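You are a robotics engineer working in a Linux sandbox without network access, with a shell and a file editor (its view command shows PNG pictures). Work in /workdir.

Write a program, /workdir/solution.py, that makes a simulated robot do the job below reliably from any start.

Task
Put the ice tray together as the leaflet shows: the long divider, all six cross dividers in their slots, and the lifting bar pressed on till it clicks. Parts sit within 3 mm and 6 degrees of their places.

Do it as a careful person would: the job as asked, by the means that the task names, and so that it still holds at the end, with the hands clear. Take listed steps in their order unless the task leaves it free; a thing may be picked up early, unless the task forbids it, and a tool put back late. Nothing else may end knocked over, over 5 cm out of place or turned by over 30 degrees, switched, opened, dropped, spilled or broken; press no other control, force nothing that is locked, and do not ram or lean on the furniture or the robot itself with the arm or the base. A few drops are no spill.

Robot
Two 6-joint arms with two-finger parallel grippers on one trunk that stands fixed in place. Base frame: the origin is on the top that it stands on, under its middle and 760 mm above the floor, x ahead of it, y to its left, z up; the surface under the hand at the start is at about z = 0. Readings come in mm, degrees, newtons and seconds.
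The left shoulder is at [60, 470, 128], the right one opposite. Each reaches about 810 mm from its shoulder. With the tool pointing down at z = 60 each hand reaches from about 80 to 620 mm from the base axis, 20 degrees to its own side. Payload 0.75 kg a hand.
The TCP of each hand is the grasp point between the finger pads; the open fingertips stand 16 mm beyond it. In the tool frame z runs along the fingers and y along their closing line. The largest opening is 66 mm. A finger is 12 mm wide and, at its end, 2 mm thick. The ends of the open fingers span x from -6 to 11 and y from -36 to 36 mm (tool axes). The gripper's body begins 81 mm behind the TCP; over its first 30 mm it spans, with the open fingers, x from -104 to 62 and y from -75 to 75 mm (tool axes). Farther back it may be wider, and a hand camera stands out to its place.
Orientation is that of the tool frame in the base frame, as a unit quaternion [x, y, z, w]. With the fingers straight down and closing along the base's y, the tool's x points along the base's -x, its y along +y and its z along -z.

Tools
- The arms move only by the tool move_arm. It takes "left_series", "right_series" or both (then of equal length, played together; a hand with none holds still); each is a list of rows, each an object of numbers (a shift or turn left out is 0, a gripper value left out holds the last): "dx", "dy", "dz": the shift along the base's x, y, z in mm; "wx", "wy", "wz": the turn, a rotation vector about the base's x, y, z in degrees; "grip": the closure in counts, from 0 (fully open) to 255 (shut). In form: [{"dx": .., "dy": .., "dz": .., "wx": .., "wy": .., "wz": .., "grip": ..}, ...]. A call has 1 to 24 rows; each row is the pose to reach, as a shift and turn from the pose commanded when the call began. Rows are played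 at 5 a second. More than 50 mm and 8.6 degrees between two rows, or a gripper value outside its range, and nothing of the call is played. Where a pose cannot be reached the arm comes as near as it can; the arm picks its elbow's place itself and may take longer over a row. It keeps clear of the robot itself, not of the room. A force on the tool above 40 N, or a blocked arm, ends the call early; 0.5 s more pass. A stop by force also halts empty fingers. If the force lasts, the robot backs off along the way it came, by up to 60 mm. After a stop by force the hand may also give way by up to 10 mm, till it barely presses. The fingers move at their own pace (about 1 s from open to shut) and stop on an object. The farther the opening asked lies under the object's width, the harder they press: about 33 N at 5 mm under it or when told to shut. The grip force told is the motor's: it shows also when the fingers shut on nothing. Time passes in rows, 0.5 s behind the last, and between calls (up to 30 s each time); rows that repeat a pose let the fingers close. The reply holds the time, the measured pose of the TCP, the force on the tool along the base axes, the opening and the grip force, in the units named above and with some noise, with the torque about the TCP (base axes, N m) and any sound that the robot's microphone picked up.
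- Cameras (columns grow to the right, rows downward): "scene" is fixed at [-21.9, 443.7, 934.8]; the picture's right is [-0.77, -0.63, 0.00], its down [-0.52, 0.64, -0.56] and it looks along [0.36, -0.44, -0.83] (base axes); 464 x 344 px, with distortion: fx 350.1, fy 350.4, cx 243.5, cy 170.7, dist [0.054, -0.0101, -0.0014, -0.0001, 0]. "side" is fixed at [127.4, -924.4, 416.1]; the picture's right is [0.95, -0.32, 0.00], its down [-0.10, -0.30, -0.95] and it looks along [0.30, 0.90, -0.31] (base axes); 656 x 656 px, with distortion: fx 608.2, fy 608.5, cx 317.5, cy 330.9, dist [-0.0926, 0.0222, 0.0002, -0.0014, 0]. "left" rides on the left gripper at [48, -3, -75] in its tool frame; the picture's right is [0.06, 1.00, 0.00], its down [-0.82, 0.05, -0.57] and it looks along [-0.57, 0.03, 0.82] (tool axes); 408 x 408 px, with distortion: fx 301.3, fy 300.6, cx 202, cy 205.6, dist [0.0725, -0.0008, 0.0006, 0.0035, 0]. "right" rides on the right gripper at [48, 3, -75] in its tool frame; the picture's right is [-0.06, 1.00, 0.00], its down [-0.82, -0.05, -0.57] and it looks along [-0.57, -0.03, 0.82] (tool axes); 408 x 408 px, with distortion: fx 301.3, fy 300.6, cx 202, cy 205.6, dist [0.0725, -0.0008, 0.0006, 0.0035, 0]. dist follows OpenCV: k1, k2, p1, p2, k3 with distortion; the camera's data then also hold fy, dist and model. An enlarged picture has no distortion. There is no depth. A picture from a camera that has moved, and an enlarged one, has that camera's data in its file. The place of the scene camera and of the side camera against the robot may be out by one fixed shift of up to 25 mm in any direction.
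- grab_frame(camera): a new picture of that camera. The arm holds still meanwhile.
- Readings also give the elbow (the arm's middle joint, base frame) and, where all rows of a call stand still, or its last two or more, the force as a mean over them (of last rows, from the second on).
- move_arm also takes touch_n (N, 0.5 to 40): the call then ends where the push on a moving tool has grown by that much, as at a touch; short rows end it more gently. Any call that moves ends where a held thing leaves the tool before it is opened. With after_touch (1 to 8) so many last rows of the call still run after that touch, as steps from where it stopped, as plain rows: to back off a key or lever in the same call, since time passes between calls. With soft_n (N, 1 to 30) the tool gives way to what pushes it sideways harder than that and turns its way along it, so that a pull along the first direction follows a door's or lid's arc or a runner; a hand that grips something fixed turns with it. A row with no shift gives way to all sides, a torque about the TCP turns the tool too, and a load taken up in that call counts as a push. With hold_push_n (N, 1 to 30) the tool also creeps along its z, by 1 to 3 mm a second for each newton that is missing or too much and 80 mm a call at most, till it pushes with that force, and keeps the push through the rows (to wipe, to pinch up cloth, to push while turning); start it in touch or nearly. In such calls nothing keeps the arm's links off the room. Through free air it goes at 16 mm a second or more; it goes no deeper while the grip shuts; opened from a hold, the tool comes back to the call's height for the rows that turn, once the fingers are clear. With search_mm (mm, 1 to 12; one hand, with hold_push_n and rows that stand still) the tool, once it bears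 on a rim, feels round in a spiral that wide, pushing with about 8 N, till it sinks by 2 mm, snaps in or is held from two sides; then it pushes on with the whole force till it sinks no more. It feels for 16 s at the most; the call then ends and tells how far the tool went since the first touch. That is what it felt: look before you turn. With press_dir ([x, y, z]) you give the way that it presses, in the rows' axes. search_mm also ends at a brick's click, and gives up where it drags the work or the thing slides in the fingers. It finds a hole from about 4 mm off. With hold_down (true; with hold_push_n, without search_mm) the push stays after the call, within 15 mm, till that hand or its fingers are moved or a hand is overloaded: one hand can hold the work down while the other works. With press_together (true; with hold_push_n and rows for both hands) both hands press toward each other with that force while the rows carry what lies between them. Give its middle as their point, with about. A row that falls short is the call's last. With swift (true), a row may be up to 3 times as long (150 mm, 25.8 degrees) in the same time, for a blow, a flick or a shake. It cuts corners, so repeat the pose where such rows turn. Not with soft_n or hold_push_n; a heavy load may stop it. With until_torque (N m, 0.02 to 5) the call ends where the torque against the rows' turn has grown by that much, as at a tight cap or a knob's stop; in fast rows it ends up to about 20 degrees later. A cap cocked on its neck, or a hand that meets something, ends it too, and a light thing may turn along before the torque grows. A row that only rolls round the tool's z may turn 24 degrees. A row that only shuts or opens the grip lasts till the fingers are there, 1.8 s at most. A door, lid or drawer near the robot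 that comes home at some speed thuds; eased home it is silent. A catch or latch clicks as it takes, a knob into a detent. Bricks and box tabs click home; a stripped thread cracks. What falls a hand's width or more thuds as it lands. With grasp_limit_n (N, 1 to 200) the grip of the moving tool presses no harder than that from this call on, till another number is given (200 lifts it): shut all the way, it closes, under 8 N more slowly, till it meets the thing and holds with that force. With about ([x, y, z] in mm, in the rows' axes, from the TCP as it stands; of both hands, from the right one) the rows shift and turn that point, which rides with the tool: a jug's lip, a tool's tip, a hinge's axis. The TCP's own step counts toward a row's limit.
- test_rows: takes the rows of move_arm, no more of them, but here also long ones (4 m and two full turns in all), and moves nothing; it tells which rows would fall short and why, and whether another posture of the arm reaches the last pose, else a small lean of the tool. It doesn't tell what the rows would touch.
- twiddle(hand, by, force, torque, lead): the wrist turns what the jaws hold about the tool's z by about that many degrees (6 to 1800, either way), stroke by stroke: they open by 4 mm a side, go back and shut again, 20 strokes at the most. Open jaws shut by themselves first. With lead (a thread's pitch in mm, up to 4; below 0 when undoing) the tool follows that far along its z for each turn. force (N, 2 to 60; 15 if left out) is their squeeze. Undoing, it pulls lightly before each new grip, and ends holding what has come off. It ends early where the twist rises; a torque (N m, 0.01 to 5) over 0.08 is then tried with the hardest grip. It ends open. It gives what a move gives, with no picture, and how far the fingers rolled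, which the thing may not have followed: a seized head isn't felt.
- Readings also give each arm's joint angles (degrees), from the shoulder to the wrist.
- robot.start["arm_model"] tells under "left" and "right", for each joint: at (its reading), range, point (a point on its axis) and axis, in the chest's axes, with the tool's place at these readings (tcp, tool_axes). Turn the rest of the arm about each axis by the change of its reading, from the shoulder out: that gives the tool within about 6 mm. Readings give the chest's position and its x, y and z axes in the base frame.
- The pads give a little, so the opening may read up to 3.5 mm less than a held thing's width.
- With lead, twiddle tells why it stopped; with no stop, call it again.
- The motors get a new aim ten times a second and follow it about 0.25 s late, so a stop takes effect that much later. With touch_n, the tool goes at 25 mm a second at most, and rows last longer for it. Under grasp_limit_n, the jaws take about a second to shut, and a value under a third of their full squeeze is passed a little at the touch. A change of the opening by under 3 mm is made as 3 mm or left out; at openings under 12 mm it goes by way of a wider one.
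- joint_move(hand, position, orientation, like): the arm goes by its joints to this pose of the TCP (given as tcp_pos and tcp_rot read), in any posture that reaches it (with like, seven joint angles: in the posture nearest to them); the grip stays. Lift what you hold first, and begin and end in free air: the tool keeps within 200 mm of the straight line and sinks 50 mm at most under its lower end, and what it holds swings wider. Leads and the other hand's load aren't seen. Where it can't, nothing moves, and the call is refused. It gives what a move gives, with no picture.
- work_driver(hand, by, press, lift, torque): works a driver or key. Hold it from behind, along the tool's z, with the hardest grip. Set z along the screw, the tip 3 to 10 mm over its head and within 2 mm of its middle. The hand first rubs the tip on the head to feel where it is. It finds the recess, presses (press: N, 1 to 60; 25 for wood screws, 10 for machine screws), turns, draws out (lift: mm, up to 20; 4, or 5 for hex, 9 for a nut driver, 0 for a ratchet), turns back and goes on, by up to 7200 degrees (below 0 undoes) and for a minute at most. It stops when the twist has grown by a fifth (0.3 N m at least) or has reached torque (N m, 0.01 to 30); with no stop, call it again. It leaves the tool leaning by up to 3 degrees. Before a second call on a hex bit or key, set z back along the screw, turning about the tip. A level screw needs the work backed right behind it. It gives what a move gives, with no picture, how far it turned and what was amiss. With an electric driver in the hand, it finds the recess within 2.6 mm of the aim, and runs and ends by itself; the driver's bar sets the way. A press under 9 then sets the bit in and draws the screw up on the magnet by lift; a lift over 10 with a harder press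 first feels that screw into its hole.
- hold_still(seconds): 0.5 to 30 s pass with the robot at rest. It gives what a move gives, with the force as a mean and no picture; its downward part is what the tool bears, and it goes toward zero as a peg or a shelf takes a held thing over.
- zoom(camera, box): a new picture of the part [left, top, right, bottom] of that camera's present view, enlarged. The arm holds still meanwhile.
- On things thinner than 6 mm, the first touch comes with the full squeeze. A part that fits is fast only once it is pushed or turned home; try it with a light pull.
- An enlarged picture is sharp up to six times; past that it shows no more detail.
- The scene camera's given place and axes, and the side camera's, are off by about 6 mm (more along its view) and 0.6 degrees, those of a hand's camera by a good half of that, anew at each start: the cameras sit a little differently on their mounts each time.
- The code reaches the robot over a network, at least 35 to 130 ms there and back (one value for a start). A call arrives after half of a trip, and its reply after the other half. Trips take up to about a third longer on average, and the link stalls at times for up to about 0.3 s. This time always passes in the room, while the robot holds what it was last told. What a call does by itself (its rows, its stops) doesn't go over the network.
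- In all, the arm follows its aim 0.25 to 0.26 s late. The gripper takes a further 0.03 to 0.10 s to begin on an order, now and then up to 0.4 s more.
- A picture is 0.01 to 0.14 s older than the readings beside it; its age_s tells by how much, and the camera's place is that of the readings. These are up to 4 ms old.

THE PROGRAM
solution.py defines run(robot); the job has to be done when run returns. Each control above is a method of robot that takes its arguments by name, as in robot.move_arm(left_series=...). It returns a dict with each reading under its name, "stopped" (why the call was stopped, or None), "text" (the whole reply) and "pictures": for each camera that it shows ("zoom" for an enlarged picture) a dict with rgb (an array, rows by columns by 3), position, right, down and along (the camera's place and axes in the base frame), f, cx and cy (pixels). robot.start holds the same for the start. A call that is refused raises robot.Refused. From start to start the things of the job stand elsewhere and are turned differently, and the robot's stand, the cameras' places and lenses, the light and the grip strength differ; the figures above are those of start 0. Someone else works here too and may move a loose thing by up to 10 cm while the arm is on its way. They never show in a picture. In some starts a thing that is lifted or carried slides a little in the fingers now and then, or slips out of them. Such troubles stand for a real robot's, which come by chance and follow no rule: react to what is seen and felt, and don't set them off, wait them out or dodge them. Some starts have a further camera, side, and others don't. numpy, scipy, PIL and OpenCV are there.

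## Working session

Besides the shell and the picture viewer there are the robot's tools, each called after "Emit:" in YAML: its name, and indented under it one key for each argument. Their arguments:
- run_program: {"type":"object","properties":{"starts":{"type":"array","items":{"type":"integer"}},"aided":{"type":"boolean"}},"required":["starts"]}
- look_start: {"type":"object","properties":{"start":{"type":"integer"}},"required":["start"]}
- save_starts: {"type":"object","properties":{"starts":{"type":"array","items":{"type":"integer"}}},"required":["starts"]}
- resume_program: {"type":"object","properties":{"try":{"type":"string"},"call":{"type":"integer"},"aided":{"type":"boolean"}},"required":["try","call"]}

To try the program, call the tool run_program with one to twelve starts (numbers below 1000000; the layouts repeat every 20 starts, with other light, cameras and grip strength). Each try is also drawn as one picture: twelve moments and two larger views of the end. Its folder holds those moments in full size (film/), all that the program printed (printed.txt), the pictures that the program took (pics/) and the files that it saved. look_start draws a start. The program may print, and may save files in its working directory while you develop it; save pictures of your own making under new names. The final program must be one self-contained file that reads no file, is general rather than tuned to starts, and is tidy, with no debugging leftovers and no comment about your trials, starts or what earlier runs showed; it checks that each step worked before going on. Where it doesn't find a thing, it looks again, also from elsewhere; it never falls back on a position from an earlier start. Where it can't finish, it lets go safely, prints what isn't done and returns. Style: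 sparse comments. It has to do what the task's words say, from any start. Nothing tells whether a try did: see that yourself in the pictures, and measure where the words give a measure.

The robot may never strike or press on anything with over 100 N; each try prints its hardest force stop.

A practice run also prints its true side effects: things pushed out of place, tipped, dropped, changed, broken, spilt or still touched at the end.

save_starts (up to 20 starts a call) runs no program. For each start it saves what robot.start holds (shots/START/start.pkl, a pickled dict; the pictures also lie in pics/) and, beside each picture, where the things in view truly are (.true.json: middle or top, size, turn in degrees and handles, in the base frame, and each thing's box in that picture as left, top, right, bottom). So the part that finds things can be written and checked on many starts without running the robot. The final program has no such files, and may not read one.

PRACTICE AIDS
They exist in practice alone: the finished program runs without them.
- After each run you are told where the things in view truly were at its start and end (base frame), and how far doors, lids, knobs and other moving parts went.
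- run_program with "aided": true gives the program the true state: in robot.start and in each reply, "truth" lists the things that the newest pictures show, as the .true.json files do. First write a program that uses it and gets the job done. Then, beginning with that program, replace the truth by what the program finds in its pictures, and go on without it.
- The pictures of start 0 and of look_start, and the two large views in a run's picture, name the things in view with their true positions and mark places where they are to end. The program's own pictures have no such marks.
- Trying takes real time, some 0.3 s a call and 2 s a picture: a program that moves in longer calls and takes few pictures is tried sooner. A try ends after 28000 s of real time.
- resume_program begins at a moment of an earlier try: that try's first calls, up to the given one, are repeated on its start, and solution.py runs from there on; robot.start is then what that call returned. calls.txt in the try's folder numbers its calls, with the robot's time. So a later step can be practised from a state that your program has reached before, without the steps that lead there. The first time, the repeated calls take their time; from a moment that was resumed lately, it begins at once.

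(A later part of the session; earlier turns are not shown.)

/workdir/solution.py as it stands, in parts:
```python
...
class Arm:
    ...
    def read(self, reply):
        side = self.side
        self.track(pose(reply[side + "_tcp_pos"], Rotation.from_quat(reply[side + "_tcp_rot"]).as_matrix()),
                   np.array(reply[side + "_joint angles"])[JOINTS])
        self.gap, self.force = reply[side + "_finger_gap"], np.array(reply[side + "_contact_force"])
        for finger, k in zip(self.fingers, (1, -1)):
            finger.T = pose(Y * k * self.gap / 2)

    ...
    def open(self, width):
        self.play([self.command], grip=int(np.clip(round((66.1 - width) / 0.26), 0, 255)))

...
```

```bash
cd /workdir && sed -n 800,1290p solution.py
```

```text
            if "left the tool" in reply["stopped"]:
                raise Trouble(f"the part slipped out of the {self.side} hand")
            raise Knock(f"the {self.side} arm was {reply['stopped']}")

    def resume(self):
        """In free air: makes the command known again after a stop."""
        if not self.in_step:
            T, self.in_step = self.tool.forward(self.command), True
            self.check(self.robot.joint_move(hand=self.side, position=T[:3, 3].tolist(),
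                                             orientation=Rotation.from_matrix(T[:3, :3]).as_quat().tolist(),
                                             like=np.insert(self.command, 2, 0).tolist()))

    def line(self, goal, speed):
        """Readings along a straight way of the tool, eased at both ends."""
        tool, start = self.tool, self.tool.q
        first, last = tool.forward(start)[:3, 3], tool.forward(goal)[:3, 3]
        poses = [tool.forward(q) for q in np.linspace(start, goal, 9)]
        turn = 8 * max(norm(untwist(inv(a) @ b)[3:]) for a, b in zip(poses, poses[1:]))
        count = 1 + int(max(norm(last - first) / (0.2 * speed), turn / 7.5))
        times = np.arange(count + 1) / count
        if count > 3:
            times = np.r_[0, 0.35 / count, times[1:-1], 1 - 0.35 / count, 1]
        plain = start + np.outer(times, goal - start)
        path = [tool.solve(pose(first + (last - first) * t, tool.forward(q)[:3, :3]), q) for t, q in zip(times, plain)]
        return np.array(path) if all(q is not None and tool.allows(q, 1.0) for q in path) else plain

    def follow(self, path, free=True):
        path = np.array(path)
        moving = np.ptp(path, axis=0) > self.STILL
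        path[:, ~moving] = path[0, ~moving]
        ways = np.sign(np.diff(path, axis=0))
        lags = np.array([self.lag(q) for q in path])
        commands = path + lags.mean(1) + np.vstack([ways[:1], ways]) * (lags[:, 1] - lags[:, 0]) / 2
        self.play(commands)
        if free and norm(self.tool.forward(self.tool.q)[:3, 3] - self.tool.forward(path[-1])[:3, 3]) > 30:
            self.command, self.in_step = self.tool.q + self.lag(self.tool.q).mean(0), False
            raise Trouble(f"the {self.side} arm fell short")
        if free and norm(self.force) > 24:
            raise Trouble(f"the {self.side} hand met something")
        if free and self.in_step and norm(self.force) < 15:
            way = ways[-1]
            origin = np.where(way > 0, path.min(0), path.max(0))
            moved = (self.tool.q - origin) * way > 2 * self.STILL
            stuck = ~moved & ((path[-1] - origin) * way > 4 * self.STILL)
            self.lags.append((self.tool.q, way * (moved | stuck), self.command - self.tool.q + 0.3 * way * stuck))

    def angles(self, T):
        q = self.tool.reach(T, 2.0)
        if q is None:
            raise Trouble(f"the {self.side} arm cannot reach its next pose")
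        return q

    def go(self, T, speed=160.0, free=True):
        self.follow(self.line(self.angles(T), speed), free)

    def retreat(self, T):
        """Draws back to T, or up by the shoulder where T is out of reach."""
        q = self.tool.reach(T, 2.0)
        self.follow(self.line(self.tool.q - [0, 12, 0, 0, 0, 0] if q is None else q, 60), free=False)

    def wiggle(self, first, last, radius, turns):
        """Circles on its way from one pose to another, so that an edge finds its slot."""
        path = [self.tool.q]
        for t in np.linspace(0, 1, 6 * turns + 1)[1:]:
            offset = rot(Z * 360 * turns * t) @ X * radius * min(1, 5 * t, 5 * (1 - t))
            path.append(self.angles(pose(offset) @ first @ twist(t * untwist(inv(first) @ last))))
        self.follow(path, free=False)

    def settle(self, T, tolerance=1.2, rounds=5):
        """Goes to T in free air and corrects by the readings."""
        for _ in range(rounds):
            self.go(T, 60)
            error = self.tool.T[:3, 3] - T[:3, 3]
            if norm(error * [1, 1, 0.5]) < tolerance and norm(untwist(inv(T) @ self.tool.T)[3:]) < 0.8:
                break

    def feel(self):
        """Rocks the joints a little to learn their friction here."""
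        q = self.tool.q
        if not any(norm((at - q)[1:3]) < 10 and way[1] < 0 and way[2] for at, way, _ in self.lags):
            for k in (1, 0):
                self.follow(self.line(q + k * np.array([1, -3, -2.5, 1.5, 2, 1.5]), 60))

    def open(self, width):
        self.play([self.command], grip=int(np.clip(round((66.1 - width) / 0.26), 0, 255)))

    def shut(self, width):
        """Grips a thing of this width."""
        self.play([self.command], grip=255)
        self.play([self.command] * 2)
        if not max(1.0, width - 3.5) < self.gap < width + 2.5:
            raise Trouble(f"the {self.side} hand did not get the grip it meant")

    def look(self, points=None):
        """A picture from the hand's camera, enlarged on these points."""
        height, width = self.lens["rgb"].shape[:2]
        box = [0, 0, width, height]
        if points is not None:
            P = apply(inv(self.camera.world()), points)
            uv = P[:, :2] / np.maximum(P[:, 2:], 1) * self.lens["f"] + [self.lens["cx"], self.lens["cy"]]
            side = int(np.clip(np.ptp(uv, axis=0).max() * 1.1 + 14, 80, min(width, height)))
            corner = np.clip((uv.min(0) + uv.max(0) - side) / 2, 0, [width - side, height - side]).astype(int)
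            box = [int(v) for v in (*corner, *(corner + side))]
        reply = self.robot.zoom(camera=self.side, box=box)
        self.heard += str(reply.get("heard", ""))
        picture = reply["pictures"]["zoom"]
        self.track(camera_pose(picture) @ inv(self.mount), self.tool.q)  # a resting arm creeps
        return View(picture, self.camera)

    def viewpoint(self, target, distance, azimuth, slope, off=18):
        """The tool's pose for looking at target along this azimuth, slope degrees from straight down."""
        R = rot(Z * azimuth) @ rot(Y * (off - slope)) @ DOWN
        back = rot(Z * azimuth) @ rot(-Y * slope) @ Z
        return pose(np.asarray(target) + distance * back - R @ self.camera.T[:3, 3], R)


# ---------------------------------------------------------------- the things

TURNED = flat(0, 0, 180)
PAD = 3.2  # the middle of the finger pads lies this far along the tool's x
TIP = 16.0
WORK_AREA = np.array([(90, 470), (-480, 400)])  # in x and y


def corners(T, low, high):
    return apply(T, np.stack(np.meshgrid(*zip(low, high)), -1).reshape(-1, 3))


def back(T, distance):
    return T @ pose(-Z * distance)


def hull(tool, *gaps):
    """Points on the gripper's body and on its fingers at these openings."""
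    points = [corners(tool, (-104, -75, -111), (62, 75, -81))]
    for z, gap in itertools.product((TIP - 3, 8, 0, -10, -25, -40), gaps):
        wide, thick = 5 + 0.225 * (TIP - z), 1.8 + 0.325 * (TIP - z)
        across = np.outer([1, -1], [gap / 2, gap / 2 + thick]).ravel()
        points.append(apply(tool, list(itertools.product(PAD + np.linspace(-wide, wide, 5), across, [z]))))
    return np.vstack(points)


class Thing(Node):
    """Something on the table, with its size and the patch of colour that it shows from above."""

    def __init__(self, name, shape, size, colour, patch):
        super().__init__(shape=shape, name=name)
        self.size, self.colour, self.patch, self.lost = np.array(size, float), colour, patch, False

    def outline(self):
        return corners(self.world(), self.size * [-0.5, -0.5, 0], self.size * [0.5, 0.5, 1])

    def middle(self, T=None):
        return apply(self.world() if T is None else T, Z * self.size[2] / 2)

    def covers(self, point):
        return np.all(np.abs(apply(inv(self.world()), point))[:2] < self.size[:2] / 2)


class Part(Thing):
    """A piece to be fitted.

    It is carried by its faces, at x = hold with the fingertips at z = tip; lying flat, it is taken
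    by its edges at one of the pairs (x, height) in edges. It meets the tray entry above its place.
    """

    def __init__(self, name, shape, size, colour, patch, hold, tip, edges, entry):
        super().__init__(name, shape, size, colour, patch)
        self.hold, self.tip, self.edges, self.entry = hold, tip, edges, entry
        self.flip = pose(Z * edges[0][1], rot(X * 180))
        self.place, self.home, self.grasp, self.tried = np.eye(4), None, None, []

    def face_grasps(self, side=1, cost=0):
        G = pose((PAD - side * self.hold, 0, self.tip + TIP), DOWN)
        return [Grasp(turn @ G, self.size[1], self.size[2] - self.tip, cost) for turn in (np.eye(4), TURNED)]

    def inverted(self, grasp):
        return Grasp(self.flip @ grasp.T, grasp.width, grasp.depth, 10)

    def edge_grasps(self):
        half, grasps = self.size[1] / 2, []
        for rank, (x, height) in enumerate(self.edges):
            for a, b, c in itertools.product((1, -1), repeat=3):
                R = np.array([np.cross(b * Z, c * Y), b * Z, c * Y]).T
                tip = np.array([a * x, c * min(half, 3), height / 2])
                G = pose(tip - R @ (PAD, 0, TIP), R)
                grasps += [Grasp(G, height, half + min(half, 3), rank + cost, play) for cost, play in ((5, 13), (8, 7))]
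        return grasps

    def grasps(self):
        upright = self.face_grasps()
        return upright + self.face_grasps(-1, 3) + self.edge_grasps() + list(map(self.inverted, upright))


class Grasp:
    """The tool's pose in a part's frame, the width between the fingers and how deep they reach."""

    def __init__(self, T, width, depth, cost, play=13):
        self.T, self.width, self.depth, self.cost, self.opening = T, width, depth, cost, width + play
        self.upside_down, self.by_edges, closing = T[2, 2] > 0.5, abs(T[2, 1]) > 0.5, np.abs(T[:3, 1])
        self.free = np.r_[1 - closing, closing]  # the ways in which the part can slide between the pads


class Scene:
    """What stands on the table, and the ways of looking at it."""

    def __init__(self, robot):
        self.belief = Belief()
        self.arms = self.left, self.right = [Arm(robot, side, self.belief) for side in ("left", "right")]
        self.tray = Thing("tray", tray_shape(), (246, 102, 36), PALE, (243, 99, 34))
        self.rack = Thing("rack", rack_shape(), (240, 120, 22), WOOD, (240, 120, 10))
        self.board = Thing("board", board_shape(), (260, 120, 22), WOOD, (260, 120, 10))
        self.fixtures = [self.board, self.rack, self.tray]
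        self.long = Part("long divider", long_shape(), (239, 3, 42), PALE, (239, 34, 10), 0, 17,
                         [(34, 34), (68, 34), (99, 34), (115, 42)], 32)
        self.crosses = [Part(f"cross divider {k + 1}", cross_shape(), (95, 3, 47.7), BLUE, (95, 44, 15),
                             19.2, 25.7, [(33, 47.7)], 34) for k in range(6)]
        self.bar = Part("lifting bar", bar_shape(), (216, 12, 36), RED, (86, 20, 20), 0, 19,
                        [(34, 36), (58, 10), (78, 10), (100, 10)], 20)
        self.parts = [self.long] + self.crosses + [self.bar]
        self.long.parent, self.long.T = self.board, flat(0, 30, 0, 10)
        for cross, x in zip(self.crosses, RACK_SLOTS):
            cross.parent, cross.T = self.rack, flat(x, 0, 90, 10)
        for part in self.parts[:-1]:
            part.home = part.parent, part.T
        self.bar.depth_error = 5.0

    def other(self, arm):
        return self.left if arm is self.right else self.right

    def held(self, arm):
        return next((part for part in self.parts if part.parent is arm.tool), None)

    def load(self, thing):
        """A thing and the parts that stand in it."""
        return [thing] + [part for part in self.parts if part.parent is thing]

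    def marks(self, thing):
        """What a thing is known by; parts in the rack or the board may lean, and are left out."""
        return self.load(thing) if thing is self.tray else [thing]

    def obstacles(self, part):
        return [b for b in self.belief.scene if b is not part and isinstance(b, Thing)]

    def leeway(self, part, points):
        """How far these points keep from the table and from all things but this part."""
        return min(clearance(points, self.obstacles(part)), points[:, 2].min())

    def show(self, things, present=True):
        self.belief.scene = [b for b in self.belief.scene if b not in things] + things * present

    def lose(self, part):
        """Marks a part as to be looked for, near where it was last."""
        part.attach(None)
        part.lost = True
        self.show([part], False)

    def see(self, view, thing):
        """Updates the tray, the rack or the board from a picture."""
        before = thing.outline()
        self.belief.doubt(thing, [0.5, 0.5, 0, 0, 0, 0.2])
        seen = self.belief.measure(view, thing, self.marks(thing), np.array([10, 10, 0, 0, 0, 4]))
        # after a long shift, its row of slots may have been matched one off
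        thing.lost |= norm(thing.outline() - before, axis=1).max() > 15
        return seen and not thing.lost

    def see_nearest(self, view, point):
        """Ties a picture to the nearest known thing, which steadies the camera's pose."""
        known = [t for t in self.fixtures if t in self.belief.scene]
        return known and self.see(view, min(known, key=lambda t: norm(t.middle() - point)))

    def snapshot(self, arm, part, point):
        """A picture of where a part may lie, fixed in the room so that it stays good when the hand moves on."""
        view = arm.look()
        self.see_nearest(view, np.r_[point[:2], 0])
        view.camera = Node(view.camera.world())
        for finger in arm.fingers:
            view.blank(apply(finger.world(), finger.shape.points))
        if part is self.long:
            for k, (length, rim) in enumerate([(123, 49.6), (51, 121.8)] * 2):
                wall = corners(flat(0, 0, 90 * k), (-length, rim - 5, 0), (length, rim + 3, 38))
                view.blank(apply(self.tray.world(), wall))
        if part in self.crosses:  # the edges of the fitted parts would pass for its own
            for thing in self.load(self.tray):
                view.blank_edges(Sight(view, thing, self.obstacles(part), 2000))
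        return view

    def overviews(self, first):
        """Brings a free hand over the point first, from two sides, and then over the whole work area."""
        spots = sorted(([290, y] for y in (-300, -150, 0, 150, 300)), key=lambda p: norm(p - first[:2]))
        for point, azimuth in [(first, 0), (first, 40)] + [(spot, 0) for spot in spots]:
            arm, sign = (self.left, -1) if point[1] > 0 else (self.right, 1)
            arm, sign = (self.other(arm), -sign) if self.held(arm) else (arm, sign)
            for turn, slope in itertools.product((0, 35, 70), (20, 38)):
                place = arm.viewpoint((point[0], point[1], 0), 420, azimuth + turn * sign, slope, 20)
                if arm.tool.reach(place) is not None and self.apart(arm, place):
                    arm.go(place)
                    arm.open(66)
                    yield arm, point
                    break

    def apart(self, arm, place):
        return norm(back(place, 80)[:3, 3] - back(self.other(arm).tool.T, 80)[:3, 3]) > 250

    def area(self, point, reach=190):
        return np.clip(np.add.outer(point[:2], [-reach, reach]), WORK_AREA[:, :1], WORK_AREA[:, 1:]).ravel()

    def find(self, thing, first):
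        """Looks for the tray, the rack or the board."""
        belief, last, known = self.belief, thing.T, thing in self.belief.scene
        bodies, found = self.marks(thing) if known else self.load(thing), [(0.0, last)]
        for arm, point in self.overviews(first):
            view, hands = arm.look(), self.left.bodies + self.right.bodies
            for guess in view.rectangles(view.colours[thing.colour], thing.patch, self.area(point), hands):
                turns = sorted((guess, guess @ TURNED), key=lambda T: -T[:3, 0] @ last[:3, 0])
                for thing.T in turns if thing is self.board and not known else turns[:1]:
                    belief.reset(thing, [7, 7, 0.3, 0.05, 0.05, 3])
                    found.append(belief.match([view], thing, bodies, tries=2) + (thing.T,))
                quality, *best = max(found, key=lambda f: f[0])
                if quality > 0.72:
                    thing.T, thing.lost = best[2], False
                    belief.accept(*best[:2])
                    return self.show(self.load(thing))
            thing.T = last
        quality, T, *_ = max(found, key=lambda f: f[0])
        if quality < 0.55:
            raise Trouble(f"the {thing.name} is not to be seen")
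        thing.T, thing.lost = flat(T[0, 3], T[1, 3], heading(T[:3, 0])), False
        self.show(self.load(thing))

    def patches(self, view, part, point):
        """Where a part may lie, going by its colour; in a tray of the same colour, going by edges."""
        masks = [b for b in self.belief.scene if getattr(b, "colour", part.colour) == part.colour]
        masks += [self.bar] * (part is self.long and self.bar in self.belief.scene)
        searches = [(view.colours[part.colour], part.patch, self.area(point), masks)]
        if part is self.long and norm(self.tray.middle()[:2] - point[:2]) < 150:
            edges = np.float32(view.distances(part.colour).min(0) < 5)
            searches.insert(0, (edges, (*part.patch[:2], 25), self.area(self.tray.middle(), 60), []))
        return [raised(T, search[1][2]) for search in searches for T in view.rectangles(*search, 2)]

    def guesses(self, part):
        """Gives poses to try for a loose part, with their spread and the quality that will do."""
        first, patches = part.middle(), []
        slots = [holder.world() @ T for holder, T in [(self.tray, part.place)] + [part.home] * bool(part.home)]
        guesses = [([raised(T, z) for z in (0, 12, 26)], [4, 0.7, 4, 3, 5, 1], 0.6)
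                   for T in slots if norm(T[:2, 3] - first[:2]) < 70]
        for arm, point in self.overviews(first):
            view = self.snapshot(arm, part, point)
            for patch in self.patches(view, part, point):
                if all(norm(patch[:2, 3] - p[:2, 3]) > 15 or abs(patch[:2, 0] @ p[:2, 1]) > 0.17 for p in patches):
                    patches.append(patch)
                    poses = [patch @ pose(R=rot(X * roll)) @ pose(-Z * 0.55 * part.size[2])
                             for roll in (0, 70, -70, 110, -110)]
                    guesses.append((poses, [6, 7, 7, 10, 8, 3], 0.6 if part is self.bar else 0.75))
            while guesses:
                yield arm, view, *guesses.pop(0)

    def locate(self, part):
        """Looks for a loose part: in its holder, in its slot, or lying anywhere."""
        if part.home and not part.grasp:
            part.parent, part.T = part.home
        self.lose(part)
        found = [(0.0, part.T)]
        for arm, view, poses, sigma, enough in self.guesses(part):
            found.append(self.inspect(arm, part, poses, sigma, view))
            if found[-1][0] >= enough:
                break
        quality, T = max(found, key=lambda f: f[0])
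        if quality < 0.45:
            raise Trouble(f"the {part.name} is not to be seen")
        part.T, part.lost = T, False
        self.belief.reset(part, [2, 2, 2, 3, 1.5, 1])
        self.show([part])

    def inspect(self, arm, part, poses, sigma, overview):
        """Tries these poses of the part on two close pictures; gives the best quality and pose."""
        centre, places, views = part.middle(poses[0]), {}, [overview]
        for turn in range(0, 360, 15):
            place = arm.viewpoint(centre, 290, heading(poses[0][:3, 0]) + turn, 36, 24)
            q, inside = arm.tool.reach(place), np.all(back(place, 40)[:2, 3] < WORK_AREA[:, 1])
            if q is not None and abs(q[5]) < 135 and q[2] < 140 and inside and self.apart(arm, place):
                places[turn] = place
        askew = 50 if part is self.long else 25
        pair = max(itertools.combinations(places, 2), default=places,
                   key=lambda p: min(abs(wrap(p[0] - p[1])), 110) - sum(abs(abs(wrap(a, 180)) - askew) for a in p) / 2.5)
        for turn in pair:
            arm.go(places[turn])
            views.append(self.snapshot(arm, part, centre))
        return self.best_pose(part, poses, sigma, views)

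    def rate(self, part, T, sigma, views):
        """Fits the part to the pictures from this pose; gives how likely the result is, and the result."""
        last, part.T, scene, qualities = part.T, T, self.obstacles(part) + [part], []
        self.belief.reset(part, sigma)
        T = self.belief.match(views, part, [part], tries=2, scene=scene)[1]
        for view in views:  # each picture's place is a little off
            part.T = T
            qualities.append(Fit([view], part, [part], scene, np.diag([2.5] * 3 + [0.25] * 3)).refine((2, 1.5, 1, 0.7)))
        part.T = last
        rivals = [c for c in self.crosses if c is not part and part in self.crosses]
        twin = any(norm(c.middle() - part.middle(T)) < 8 for c in rivals)
        sunk = -self.leeway(part, apply(T, part.shape.points[::5]))
        return sum(qualities) / 3 - 0.45 * ramp(sunk, 2.5, 5) - twin, T

    def best_pose(self, part, poses, sigma, views):
        found = [self.rate(part, T, sigma, views) for T in poses]
        # a part looks much the same upside down, or shifted along its length
        for change in (part.flip, pose(X * part.size[0] / 7), pose(-X * part.size[0] / 7), part.flip):
            quality, T = max(found, key=lambda f: f[0])
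            if 0.3 < quality < 0.93:
                found.append(self.rate(part, T @ change, [5, 2, 3, 5, 2, 2], views))
        return max(found, key=lambda f: f[0])

    def tray_outline(self):
        return corners(self.tray.world(), (-130, -55, 0), (130, 55, 60))

    def watch_from(self, arm):
        """Sets a hand where its camera sees the tray askew, clear of the other hand."""
        T, sign = self.tray.world(), 1 if arm is self.right else -1
        azimuths = sorted(sign * np.arange(45, 101, 5),
                          key=lambda a: abs(a - 70 * sign) / 200 - abs(np.sin(2 * RAD * (a - heading(T[:3, 0])))))
        places = [arm.viewpoint(apply(T, (0, 0, 35)), 390, azimuth, 53, 21) for azimuth in azimuths]
        places = [place for place in places if arm.tool.reach(place) is not None]
        if not places:
            raise Trouble("there is no place to watch the tray from")
        if norm(untwist(inv(arm.tool.T) @ places[0])) > 35:
            arm.go(places[0])
        if arm.gap < 60 and not self.held(arm):
            arm.open(66)

    def check_tray(self, arm):
        """Makes sure where the tray stands."""
        self.watch_from(arm)
        if not self.see(arm.look(self.tray_outline()), self.tray):
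            self.watch_from(self.other(arm))
            self.find(self.tray, self.tray.middle())
            self.watch_from(arm)
            self.see(arm.look(self.tray_outline()), self.tray)

    def survey(self):
        for arm in self.arms:
            arm.resume()
            self.belief.measure(arm.look(), arm.jaws, arm.fingers)
        self.find(self.board, np.array([280, -310]))
        self.find(self.rack, np.array([280, 270]))
        self.find(self.tray, np.array([300, 0]))
        self.bar.T = self.board.world()
        self.locate(self.bar)


# ---------------------------------------------------------------- the job

class Job(Scene):
    def __init__(self, robot):
        super().__init__(robot)
        self.troubles = Trouble, robot.Refused, np.linalg.LinAlgError
        self.tray_home, self.open_steps = None, list(self.parts)

    def stretch(self, poses):
        """For tray poses (x, y, yaw), how far from a shoulder its farthest slot lies."""
        axis = SLOTS[-1] * np.c_[np.cos(poses[:, 2] * RAD), np.sin(poses[:, 2] * RAD)]
        return np.max([norm(poses[:, :2] + k * axis - arm.tool.points[0, :2], axis=1)
                       for arm in self.arms for k in (1, -1)], axis=0)

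    def room(self, start, goal):
        """Whether the tray can slide from start to goal without meeting anything."""
        ring = np.array(rectangle(-123, 123, -51, 51))
        rim = np.c_[np.linspace(ring, np.roll(ring, 1, 0), 12).reshape(-1, 2), np.zeros(48)]
        things = [t for t in self.obstacles(self.tray) if t.parent is None]
        gaps = []
        for p in np.linspace(start, goal, 9):
            points = apply(flat(*p), rim)
            gaps.append(min((np.abs(apply(inv(t.world()), points))[:, :2] - t.size[:2] / 2).max(1).min() for t in things))
        return min(gaps) > min(8, gaps[0] - 1) and gaps[-1] > 14

    def tray_now(self):
        return np.array([*self.tray.T[:2, 3], heading(self.tray.T[:3, 0])])

    def move_tray(self, wish, stretch=np.inf):
        """Slides the tray as near to wish as the room and this limit on the stretch allow."""
        now = self.tray_now()
        moves = np.mgrid[-200:201:10, -200:201:10, -90:91:6].reshape(3, -1).T
        goals = wish + moves[np.argsort(norm(moves * [1, 1, 1.3], axis=1))]
        for goal in goals[(self.stretch(goals) < stretch) & (goals[:, 0] > 235)]:
            if self.room(now, goal):
                return self.slide_tray(flat(*goal))
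        print("There is no room to move the tray.")

    def tray_in_reach(self):
        return self.stretch(self.tray_now()[None])[0] < 562
```

```bash
cd /workdir && sed -n 1290,1777p solution.py
```

```text
    def bring_tray(self):
        """Sees to it that both hands reach all slots with the fingers upright."""
        if not self.tray_in_reach():
            self.tray_home = self.tray_now() if self.tray_home is None else self.tray_home
            self.move_tray(self.tray_now(), 548)

    def return_tray(self):
        if self.tray_home is not None and not self.open_steps:
            self.check_tray(self.left)
            way = self.tray_home - self.tray_now()
            way[2] = wrap(way[2], 180)
            if norm(way * [1, 1, 1.7]) > 25:
                self.move_tray(self.tray_now() + way)

    def approach_tray(self, arm, T):
        """Brings an empty hand to this pose in the tray's frame and looks with both cameras."""
        arm.settle(self.tray.world() @ T)
        if not any([self.see(view, self.tray) for view in (self.other(arm).look(self.tray_outline()), arm.look())]):
            raise Trouble("the tray is not where it was")

    def slide_tray(self, goal):
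        """Takes the tray by its wall and slides it over the table."""
        start, options = self.tray.world(), []
        for arm, side, turn in itertools.product(self.arms, *[(np.eye(4), TURNED)] * 2):
            G = side @ flat(0, 49.5, 0) @ turn @ pose((PAD, 0, 39), DOWN)
            ends = [arm.tool.reach(raised(T @ G, 60)) for T in (start, goal)]
            if all(q is not None for q in ends) and abs(ends[0][5] - ends[1][5]) < 150 and not self.held(arm):
                options.append((max(abs(q[5]) / 10 - q[2] for q in ends), arm, G))
        if not options:
            raise Trouble("the tray is out of reach")
        _, arm, G = min(options, key=lambda o: o[0])
        watcher = self.other(arm)
        self.watch_from(watcher)
        arm.open(24)
        arm.go(raised(start @ G, 100))
        arm.feel()
        for height in (55, 26):
            self.approach_tray(arm, raised(G, height))
        arm.settle(raised(self.tray.world() @ G, 20))
        arm.go(self.tray.world() @ G, 60)
        arm.shut(3)
        held = inv(arm.tool.T) @ self.tray.world()
        arm.go(goal @ G, 70, free=False)
        behind = (goal @ G - arm.tool.T)[:3, 3] * [1, 1, 0]
        arm.go(pose(behind.clip(-20, 20)) @ goal @ G, 70, free=False)
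        T = arm.tool.T @ held
        self.tray.T = flat(T[0, 3], T[1, 3], heading(T[:3, 0]))
        self.belief.reset(self.tray, [4, 4, 0.3, 0.05, 0.05, 3])
        arm.open(24)
        arm.go(raised(arm.tool.T, 100), 100, free=False)
        self.see(arm.look(), self.tray)
        self.check_tray(watcher)

    def meeting(self, giver, part, grasp):
        """Where a part held by its edges can be passed on: its pose and the other hand's grasp."""
        sign = 1 if giver is self.right else -1
        taken = min(part.face_grasps(), key=lambda g: g.T[0, 0] * grasp.T[0, 3])
        up, across = unit(np.array([0, sign, 1])), unit(np.array([0, sign, -1])) * grasp.T[1, 2]
        for x, y in itertools.product((280, 240, 320), (0, -50, -100)):
            T = pose((x, y * sign, 160), np.array([np.cross(across, up), across, up]).T)
            if all(arm.tool.reach(back(T @ g.T, d)) is not None
                   for arm, g in ((giver, grasp), (self.other(giver), taken)) for d in (0, 110)):
                return T, taken
        return None

    def choose(self, part):
        """The cost, the hand and the grasp for taking the part with most room to spare."""
        options = [(np.inf, None, None)]
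        for grasp in part.grasps():
            tool = self.reach_for(part, grasp)
            lean = np.degrees(np.arccos(-tool[2, 2].clip(-1, 1)))
            room = self.leeway(part, hull(tool, grasp.width, grasp.opening)) if lean < 50 else -np.inf
            for arm in self.arms if room > -3 else ():
                ends = [arm.tool.reach(back(tool, d)) for d in (0, 90)]
                if all(q is not None for q in ends) and (not grasp.by_edges or self.meeting(arm, part, grasp)):
                    # a tightly folded arm is stiff, a stretched one soft and unsure
                    posture = max(ends[0][2] - 125, 0) / 3 + max(90 - ends[0][2], 0) / 30 + abs(ends[0][5]) / 200
                    repeats = sum(a is arm and np.allclose(g.T, grasp.T) for a, g in part.tried)
                    options.append((grasp.cost - 4 * min(room, 2.5) + lean / 20 + posture + 2 * repeats, arm, grasp))
        return min(options, key=lambda o: o[0])

    def put_off(self, part):
        """Cross dividers are alike, so one that is hemmed in waits for the others; gives the part to take."""
        easy, steps = -4, self.open_steps
        spares = [c for c in steps if c in self.crosses and not any(map(self.tray.covers, c.outline()))]
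        if part in spares and not self.holder(part) and self.choose(part)[0] > easy:
            order = sorted(spares, key=lambda c: max(self.choose(c)[0], easy))
            for cross, (k, place) in zip(order, [(steps.index(c), c.place) for c in spares]):
                steps[k], cross.place = cross, place
            part.lost = part is not steps[0] and part.parent is None
        return steps[0]

    def reach_for(self, part, grasp):
        """The tool's pose for this grasp; a part that leans in a slot would jam, so it is taken upright."""
        T = part.world() @ grasp.T @ pose(Z * TIP)
        if part.world()[2, 2] > np.cos(10 * RAD):
            T[:3, :3] = rot(Z * heading(part.world()[:3, 0])) @ grasp.T[:3, :3]
        return back(T, TIP)

    def see_part(self, arm, part):
        """Updates a part that is about to be taken from the hand's own picture."""
        view, stand = arm.look(), part.parent if part.parent in self.fixtures else None
        seen = stand and self.see(view, stand)
        if stand and stand.lost:
            raise Trouble(f"the {stand.name} is not where it was")
        if part.parent is None:
            self.see_nearest(view, part.middle())
        # seen edge-on, a loose divider tells little of its distance
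        edge_on = abs(unit(view.eye() - part.middle()) @ part.world()[:3, 1]) < 0.15 and part is not self.bar
        vague = np.array([5, 0, 15, 0, 5, 0]) * (edge_on and not stand)
        if not self.belief.measure(view, part, slack=np.array([4, 3, 3, 5, 4, 2]), vague=vague) and not seen:
            raise Trouble(f"the {part.name} is not where it was")

    def take(self, arm, part, grasp):
        """Closes in on the part along the fingers and grips it."""
        wide = min(66, grasp.width + 33)  # wide-open fingers leave the camera a better view
        roomy = self.leeway(part, hull(back(self.reach_for(part, grasp), grasp.depth + 6), wide)) > 6
        arm.open(wide if roomy else grasp.opening)
        arm.go(back(self.reach_for(part, grasp), 90))
        arm.feel()
        self.see_part(arm, part)
        for distance in (grasp.depth + 14, grasp.depth + 6):
            arm.settle(back(self.reach_for(part, grasp), distance))
            self.see_part(arm, part)
        arm.open(grasp.opening)
        arm.settle(back(self.reach_for(part, grasp), grasp.depth + 3))
        arm.go(self.reach_for(part, grasp), 60)
        arm.shut(grasp.width)
        offset = untwist(grasp.T @ inv(arm.tool.T) @ part.world())
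        part.parent, part.T, part.grasp = arm.tool, inv(grasp.T) @ twist(offset * grasp.free), grasp
        self.belief.reset(part, 0.35 + grasp.free * [1.2, 1.2, 1.2, 0, 0.7, 0.7] + np.r_[0, 0, 0, 3, 0, 0] * grasp.by_edges)

    def see_held(self, part, *views):
        """Updates a part in a hand, where it may have slid."""
        self.belief.doubt(part, 0.12 + part.grasp.free * [1.5, 1.5, 2.5, 0, 1.5, 1.5])
        seen, slack = False, 1 + part.grasp.free * [6, 6, 8, 0, 10, 10]
        for view in views:
            seen |= self.belief.measure(view, part, slack=None if seen else slack)
        return seen

    def holder(self, part):
        return next((arm for arm in self.arms if part.parent is arm.tool), None)

    def pick(self, part):
        if part.parent in self.fixtures:
            self.belief.reset(part, [1.5, 0.4, 0.2, 3, 0.1, 0.3])
        _, arm, grasp = self.choose(part)
        if arm is None:
            raise Trouble(f"the {part.name} is out of reach")
        part.tried.append((arm, grasp))
        self.watch_from(self.other(arm))
        self.take(arm, part, grasp)

    def draw_out(self, part):
        """Raises a part off its seat; circling keeps it from taking others out of the tray with it."""
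        arm = self.holder(part)
        if self.tray.covers(part.middle()):
            arm.wiggle(arm.tool.T, raised(arm.tool.T, 25), 1.2, 5)
        else:
            arm.go(raised(arm.tool.T, 25), 50, free=False)

    def lift(self, part):
        arm = self.holder(part)
        start, stands = arm.tool.T, [t for t in (self.rack, self.board) if t.covers(part.middle())]
        self.draw_out(part)
        arm.go(raised(arm.tool.T, 65), free=False)
        view = arm.look()
        self.see_held(part, view)
        for stand in stands:
            if not self.see(view, stand) and self.hangs(stand, view, arm.tool.T @ inv(start)):
                arm.go(start, 50, free=False)
                self.leave_part(part)
                raise Trouble(f"the {stand.name} came up with the {part.name}")

    def hangs(self, stand, view, motion):
        """Whether the picture shows the rack or the board moved along with the hand."""
        rest, stand.T = stand.T, motion @ stand.T
        quality = self.belief.match([view], stand, [stand], slack=np.array([3, 3, 6, 5, 8, 3]))[0]
        stand.T = rest
        return quality > 0.55

    def leave_part(self, part):
        arm = self.holder(part)
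        self.lose(part)
        arm.open(part.grasp.opening + 6)
        arm.retreat(back(arm.tool.T, 110))

    def hand_over(self, part):
        """Passes a part that is held by its edges to the other hand, which takes it by its faces."""
        giver, grasp = self.holder(part), part.grasp
        T, taken = self.meeting(giver, part, grasp)
        self.watch_from(self.other(giver))
        giver.go(T @ inv(part.T), 120)
        self.see_held(part, giver.look())
        self.take(self.other(giver), part, taken)
        giver.open(grasp.opening)
        giver.go(back(giver.tool.T, 90), 80, free=False)
        self.watch_from(giver)
        self.see_held(part, self.holder(part).look())

    def aim(self, part, height):
        """The tool's pose that holds the part this high over its place."""
        return raised(self.tray.world() @ part.place, height) @ inv(part.T)

    def error(self, part):
        """How far the part is from its place, which it may take either way round."""
        return min((untwist(inv(self.tray.world() @ part.place @ turn) @ part.world()) for turn in (np.eye(4), TURNED)),
                   key=lambda error: norm(error[3:]))

    def in_place(self, part, height=0.0):
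        error = self.error(part)
        return norm(error[:2]) < 2.8 and abs(error[2]) < 2.5 + height and norm(error[3:]) < 4

    def watch(self, part):
        """Both cameras look at the tray and the part in the hand; gives how far it is from its place."""
        arm = self.holder(part)
        views = self.other(arm).look(np.vstack([self.tray_outline(), part.outline()])), arm.look()
        if not any([self.see(view, self.tray) for view in views]):
            raise Trouble("the tray is not where it was")
        if not self.see_held(part, *views):
            raise Trouble(f"the {part.name} is not to be seen in the hand")
        return self.error(part)

    def check_way_up(self, part):
        view, T = self.other(self.holder(part)).look(part.outline()), part.T
        quality = self.belief.match([view], part, [part])[0]
        part.T = T @ part.flip
        if quality < 0.75 and self.belief.match([view], part, [part], slack=2 * part.grasp.free)[0] > quality + 0.12:
            part.grasp = part.inverted(part.grasp)
        else:
            part.T = T

    def well_held(self, part):
        """Whether the part is the right way up and the fingers will have room at its place."""
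        grasp = part.grasp
        return not grasp.upside_down and self.leeway(part, hull(self.aim(part, -3), grasp.width, grasp.opening)) > 0

    def insert(self, part):
        """Carries the part over its slot and threads it in."""
        arm, entry, options = self.holder(part), part.entry, []
        for part.place in (part.place, part.place @ TURNED):
            q = arm.tool.reach(self.aim(part, 40))
            options += [] if q is None else [(abs(q[5] - arm.tool.q[5]) + abs(q[5]), part.place)]
        if not options:
            raise Trouble(f"the place of the {part.name} is out of reach")
        part.place = min(options, key=lambda o: o[0])[1]
        self.watch_from(self.other(arm))
        arm.go(self.aim(part, entry + 55))
        arm.feel()
        arm.settle(self.aim(part, entry + 22))
        self.watch(part)
        self.check_way_up(part)
        for _ in range(3):
            if not self.well_held(part):
                raise Trouble(f"the {part.name} sits badly in the hand")
            arm.settle(self.aim(part, entry + 6), 0.8)
            error = self.watch(part)
            if norm(error[:2]) < 1.2 and norm(error[3:]) < 1:
                break
        for top, low in ((entry + 1, entry - 8), (9, 0)) if part is self.bar else ((entry + 1, entry - 14),):
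            arm.wiggle(self.aim(part, top), self.aim(part, low), 1.5, (top - low) // 4 + 1)
            error = self.watch(part)
            if error[2] > low + 6.5 or norm(error[3:]) > 3:
                raise Trouble(f"the {part.name} caught on its way in")

    def push_home(self, part):
        arm = self.holder(part)
        if (part.world()[:3, 0] @ (self.tray.world() @ part.place)[:3, 0]) < 0:
            part.place = part.place @ TURNED
        for depth in (2, 6):
            arm.go(self.aim(part, -depth), 40, free=False)
            self.watch(part)
            if self.in_place(part):
                return
        raise Trouble(f"the {part.name} did not go home")

    def clicked(self):
        return any("snap" in arm.heard for arm in self.arms)

    def press(self, arm):
        """Leans on the bar, harder step by step, till it clicks."""
        rest, start = arm.command, arm.tool.T[2, 3]
        for depth in range(10, 70, 5):
            if self.clicked() or arm.force[2] > 34 or start - arm.tool.T[2, 3] > 12:
                break
            arm.play([arm.tool.solve(raised(arm.tool.forward(rest), -depth), rest)] * 2)
        arm.play(np.linspace(arm.command, rest, 4)[1:])

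    def press_on_top(self):
        """Presses the bar with both fingertips on its handle, where a grip would slide."""
        options = []
        for arm, yaw in itertools.product(self.arms, (90, -90)):
            G = self.bar.place @ flat(0, 0, yaw) @ pose((PAD, 0, self.bar.size[2] + TIP), DOWN)
            q = arm.tool.reach(raised(self.tray.world() @ G, 50))
            options += [] if q is None else [(abs(q[5]), arm, G)]
        if not options:
            raise Trouble("the lifting bar is out of reach")
        _, arm, G = min(options, key=lambda o: o[0])
        self.watch_from(self.other(arm))
        arm.open(36)
        arm.go(raised(self.tray.world() @ G, 50))
        arm.feel()
        for height in (25, 10):
            self.approach_tray(arm, raised(G, height))
        arm.settle(raised(self.tray.world() @ G, 7), 0.8)
        arm.go(raised(self.tray.world() @ G, -1), 40, free=False)
        self.press(arm)
        arm.go(raised(arm.tool.T, 80), 80, free=False)
        if not self.clicked():
            raise Trouble("the lifting bar did not click")

    def release(self, part):
        arm = self.holder(part)
        arm.open(part.grasp.opening)
        part.parent, part.T = self.tray, part.place
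        arm.go(raised(arm.tool.T, 30), 60, free=False)
        arm.go(raised(arm.tool.T, 60))
        if self.amiss([part], self.other(arm).look(self.tray_outline()), arm.look()):
            raise Trouble(f"the {part.name} is not in its place")

    def amiss(self, parts, *views):
        """Those of the parts in the tray that the pictures do not show in their places."""
        unseen = list(parts)
        for part in parts:
            self.belief.reset(part, [0.5, 0.5, 2, 1, 1, 0.3])
        for view in views:
            self.see(view, self.tray)
            for part in parts:
                if self.belief.measure(view, part) and part in unseen:
                    unseen.remove(part)
        return [part for part in parts if part in unseen or not self.in_place(part)]

    def set_down(self, part):
        """Puts the part in the hand on a free spot of the table; one that is upside down is laid over."""
        arm, options = self.holder(part), []
        posture = pose(R=rot(X * 28 * part.grasp.upside_down) @ DOWN @ part.grasp.T[:3, :3].T)
        line = np.outer(np.linspace(-0.5, 0.5, 21), X * part.size[0]) + 5 * Z
        for x, y, yaw in itertools.product(range(160, 421, 20), range(-400, 301, 20), range(0, 360, 90)):
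            points = apply(flat(x, y, yaw), line)
            room = min(clearance(points, self.obstacles(part)), 450 - points[:, 0].max(), points[:, 0].min() - 110)
            if room > 22:
                options.append((norm(points[10] - part.middle()) - 15 * min(room, part.size[2] + 15), flat(x, y, yaw)))
        for _, spot in sorted(options, key=lambda o: o[0]):
            tool = spot @ posture @ inv(part.T)
            tool = raised(tool, 1 - apply(tool @ inv(arm.tool.T), part.outline())[:, 2].min())
            if (all(arm.tool.reach(raised(tool, z)) is not None for z in (0, 90)) and self.apart(arm, tool)
                    and self.leeway(part, hull(tool, part.grasp.opening + 6)) > -3):
                arm.go(raised(tool, 90))
                arm.go(tool, 60, free=False)
                return self.leave_part(part)
        raise Trouble(f"there is no room to put the {part.name} down")

    def withdraw(self):
        """After trouble: empty hands open, and both hands draw back."""
        for arm in sorted(self.arms, key=lambda a: bool(self.held(a))):
            part = self.held(arm)
            if part and arm.gap < max(1.0, part.grasp.width - 4):
                self.lose(part)
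                part = None
            if not part and arm.gap < 65:
                arm.open(arm.gap + 16)
            if part and arm.tool.T[2, 3] < 85:
                self.draw_out(part)
            low = arm.tool.T[2, 3] < 125
            if low or not (part or self.apart(arm, arm.tool.T)):
                arm.retreat(raised(arm.tool.T, 140 - arm.tool.T[2, 3]) if part else back(arm.tool.T, 90))
            arm.resume()
            if not part:
                self.watch_from(arm)

    def recover(self, regrip):
        """Takes stock again of the tray and of the next part."""
        part = self.open_steps[0]
        arm = self.holder(part)
        self.check_tray(self.other(arm) if arm else self.left)
        if arm and (regrip or not self.tray_in_reach() or not (part.grasp.by_edges or self.well_held(part))):
            self.set_down(part)
        self.bring_tray()
        if not self.holder(part):
            part.lost, stand = True, self.rack if part in self.crosses else self.board
            try:
                self.find(stand, stand.middle())
            except Trouble as trouble:
                print(f"Going on: {trouble}.")

    def fit(self):
        """One go at putting the next part into its place, from wherever it is now."""
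        part = self.open_steps[0]
        if part.lost:
            self.locate(part)
            if self.in_place(part) and (part is not self.bar or self.clicked()):
                part.attach(self.tray)
                return
        part = self.put_off(part)
        in_slot = not self.holder(part) and self.in_place(part, 8)
        if not self.holder(part):
            self.pick(part)
            if not in_slot:
                self.lift(part)
        if part.grasp.upside_down:
            raise Trouble(f"the {part.name} is upside down")
        if part.grasp.by_edges:
            self.hand_over(part)
        if not in_slot:
            for arm in self.arms:
                arm.heard = ""
            self.insert(part)
        self.push_home(part)
        if part is self.bar:
            self.press(self.holder(part))
        self.release(part)
        if part is self.bar and not self.clicked():
            self.press_on_top()

    def persist(self, step, recover=None, tries=4):
        knocks = 0
        for attempt in range(tries):
            try:
                if attempt:
                    self.withdraw()
                if attempt and recover:
                    recover(attempt % 3 == 0)
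                return step()
            except self.troubles as trouble:
                knocks += isinstance(trouble, Knock)
                if attempt == tries - 1 or knocks == 3:
                    raise
                print(f"Trying again: {trouble}.")

    def install(self, leave=0):
        while len(self.open_steps) > leave:
            self.persist(self.fit, self.recover, 10)
            del self.open_steps[0]

    def plan(self):
        """Gives each part its place; the cross dividers go in from one end."""
        self.long.place, self.bar.place = flat(0, 0, 0, FLOOR), flat(0, 0, 0, 32)
        crosses = sorted(self.crosses, key=lambda c: norm(c.middle() - self.tray.middle()))
        near = np.sign(self.tray.T[0, 0]) * np.sign(wrap(heading(self.tray.T[:3, 0]), 180)) * np.sign(self.rack.T[1, 3])
        for cross, x in zip(crosses, near * SLOTS):
            cross.place = flat(x, 0, 90, FLOOR)
        self.open_steps = [self.long] + crosses + [self.bar]

    def review(self):
        """Looks the fitted parts over from both sides; any that is out of place is to be done again."""
        for arm in self.arms:
            self.check_tray(arm)
        fitted = self.load(self.tray)[1:]
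        for part in self.amiss(fitted, *[arm.look(self.tray_outline()) for arm in self.arms])[::-1]:
            part.lost = True
            self.open_steps.insert(0, part)

    def prepare(self):
        self.survey()
        self.check_tray(self.left)
        self.bring_tray()
        self.plan()

    def assemble(self):
        self.persist(self.prepare)
        self.install(leave=1)
        self.bar.lost = True
        for _ in range(2):
            self.persist(self.review)
            self.install()

    def let_go(self):
        self.withdraw()
        for part in filter(self.holder, self.parts):
            self.set_down(part)
        for arm in self.arms:
            self.watch_from(arm)


def run(robot):
    job = Job(robot)
    for aim, step in (("assemble the tray", job.assemble),
                      ("put the tray back", lambda: job.persist(job.return_tray)),
                      ("clear the hands", lambda: job.persist(job.let_go))):
        try:
            step()
        except job.troubles as trouble:
            print(f"Could not {aim}: {trouble}.")
    if job.open_steps:
        print("Not done: " + ", ".join(part.name for part in job.open_steps) + ".")
    else:
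        print("The ice tray is assembled.")
```

```bash
cd /workdir && cat > lint.py <<'EOF'
import ast,re,sys
src=open('solution.py').read(); tree=ast.parse(src)
for f in ast.walk(tree):
    if isinstance(f,ast.FunctionDef):
        st={n.id for n in ast.walk(f) if isinstance(n,ast.Name) and isinstance(n.ctx,ast.Store)}
        ld={n.id for n in ast.walk(f) if isinstance(n,ast.Name) and isinstance(n.ctx,ast.Load)}
        args={a.arg for a in f.args.args}
        u=(st|args)-ld-{'_','self'}
        if u: print(f.name,f.lineno,u)
        if len(re.findall(r'\b'+f.name+r'\b',src))<2 and not f.name.startswith('__'): print('unused fn',f.name)
attrs={n.attr for n in ast.walk(tree) if isinstance(n,ast.Attribute) and isinstance(n.ctx,ast.Store)}
lds={n.attr for n in ast.walk(tree) if isinstance(n,ast.Attribute) and isinstance(n.ctx,ast.Load)}
print('attrs never read',attrs-lds)
top={t.id for n in tree.body if isinstance(n,ast.Assign) for x in n.targets for t in ast.walk(x) if isinstance(t,ast.Name)}
print('globals unused',[t for t in top if len(re.findall(r'\b'+t+r'\b',src))<2])
EOF
python3 lint.py; awk '{ if (length>120) c++ } END {print c" lines over 120"}' solution.py; cp solution.py old/solution_final_a.py; md5sum solution.py
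```

```text
attrs never read set()
globals unused []
3 lines over 120
7e1fcc76e7007f82b457be3953a6f020  solution.py
```

```bash
cd /workdir && for s in 115 116; do echo == $s; grep -v '^\[.*\] m[0-9]' runs/039_start$s/log.txt | grep -n -i -B12 -A6 "trouble\|Trying" | cut -c1-200 | head -60; done
```

```text
== 115
1-[  0   0.0] plan {}
2-[  0   0.0] > survey
3-[  4   1.9] > find board 
4-[ 10  11.8] > find rack 
5-[ 13  17.3] > find tray 
6-[ 16  22.7] > locate lifting bar
7-[ 24  41.6] inspect [0.12, 0.45, 0.59, 0.37, 0.33, 0.34, 0.59, 0.61, 0.41] (array([ 284.8, -308.4,   13.4]), array([-3.9,  0.1,  9.2]))
8-[ 28  58.8] > find tray 
9-[ 32  64.4] > slide_tray 
10-[ 46  84.2] gap 5.9 3
11:[ 46  84.2] TROUBLE the right hand did not get the grip it meant
12-[ 46  84.2] > withdraw
13-[ 50  94.2] > survey
14-[ 52  94.2] > find board 
15-[ 55 100.0] > find rack 
16-[ 58 104.7] > find tray 
17-[ 61 109.6] > locate lifting bar
== 116
107-[350 523.0] > pick lifting bar
108-[350 523.0] grasp lifting bar (2.0, 'right', 8, False, array([-96.8, -13. ,   5. ])) (2.4, 'right', 8, False, array([-103.2,  -13. ,    5. ]))
109-[362 547.6] at grasp [ 0.9  1.1  1.1 -0.4  0.2 -0.1]
110-[364 549.6] gap 9.0 10
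111-[367 552.5] in hand [ 1.  -1.9 -0.1  0.3 -0.  -0.5]
112-[367 552.5] > hand_over lifting bar
113-[369 558.0] in hand [-0.5  4.2  0.1  0.4 -0.   3.7]
114-[381 575.4] at grasp [-1.1 -2.5  1.   0.  -0.  -0.4]
115-[383 577.7] gap 11.2 12.0
116-[388 585.9] in hand [3.  0.1 0.9 0.  1.7 0.2]
117-[388 585.9] > insert lifting bar
118-[392 590.7] error [ 8.7  2.3 40.5 -0.   1.6  1.6] [ 8.1 -0.1  5.9 -0.9  3.4  0.1]
119:[393 590.7] TROUBLE the lifting bar sits badly in the hand
120-[393 590.7] > withdraw
121-[394 599.9] > recover 
122-[395 599.9] > set_down lifting bar
123-[398 613.7] FORCE left [-2.3  3.8 16.8] [178.2 211.7  31.3]
124-[400 618.9] > find board 
125-[403 623.2] > locate lifting bar
```

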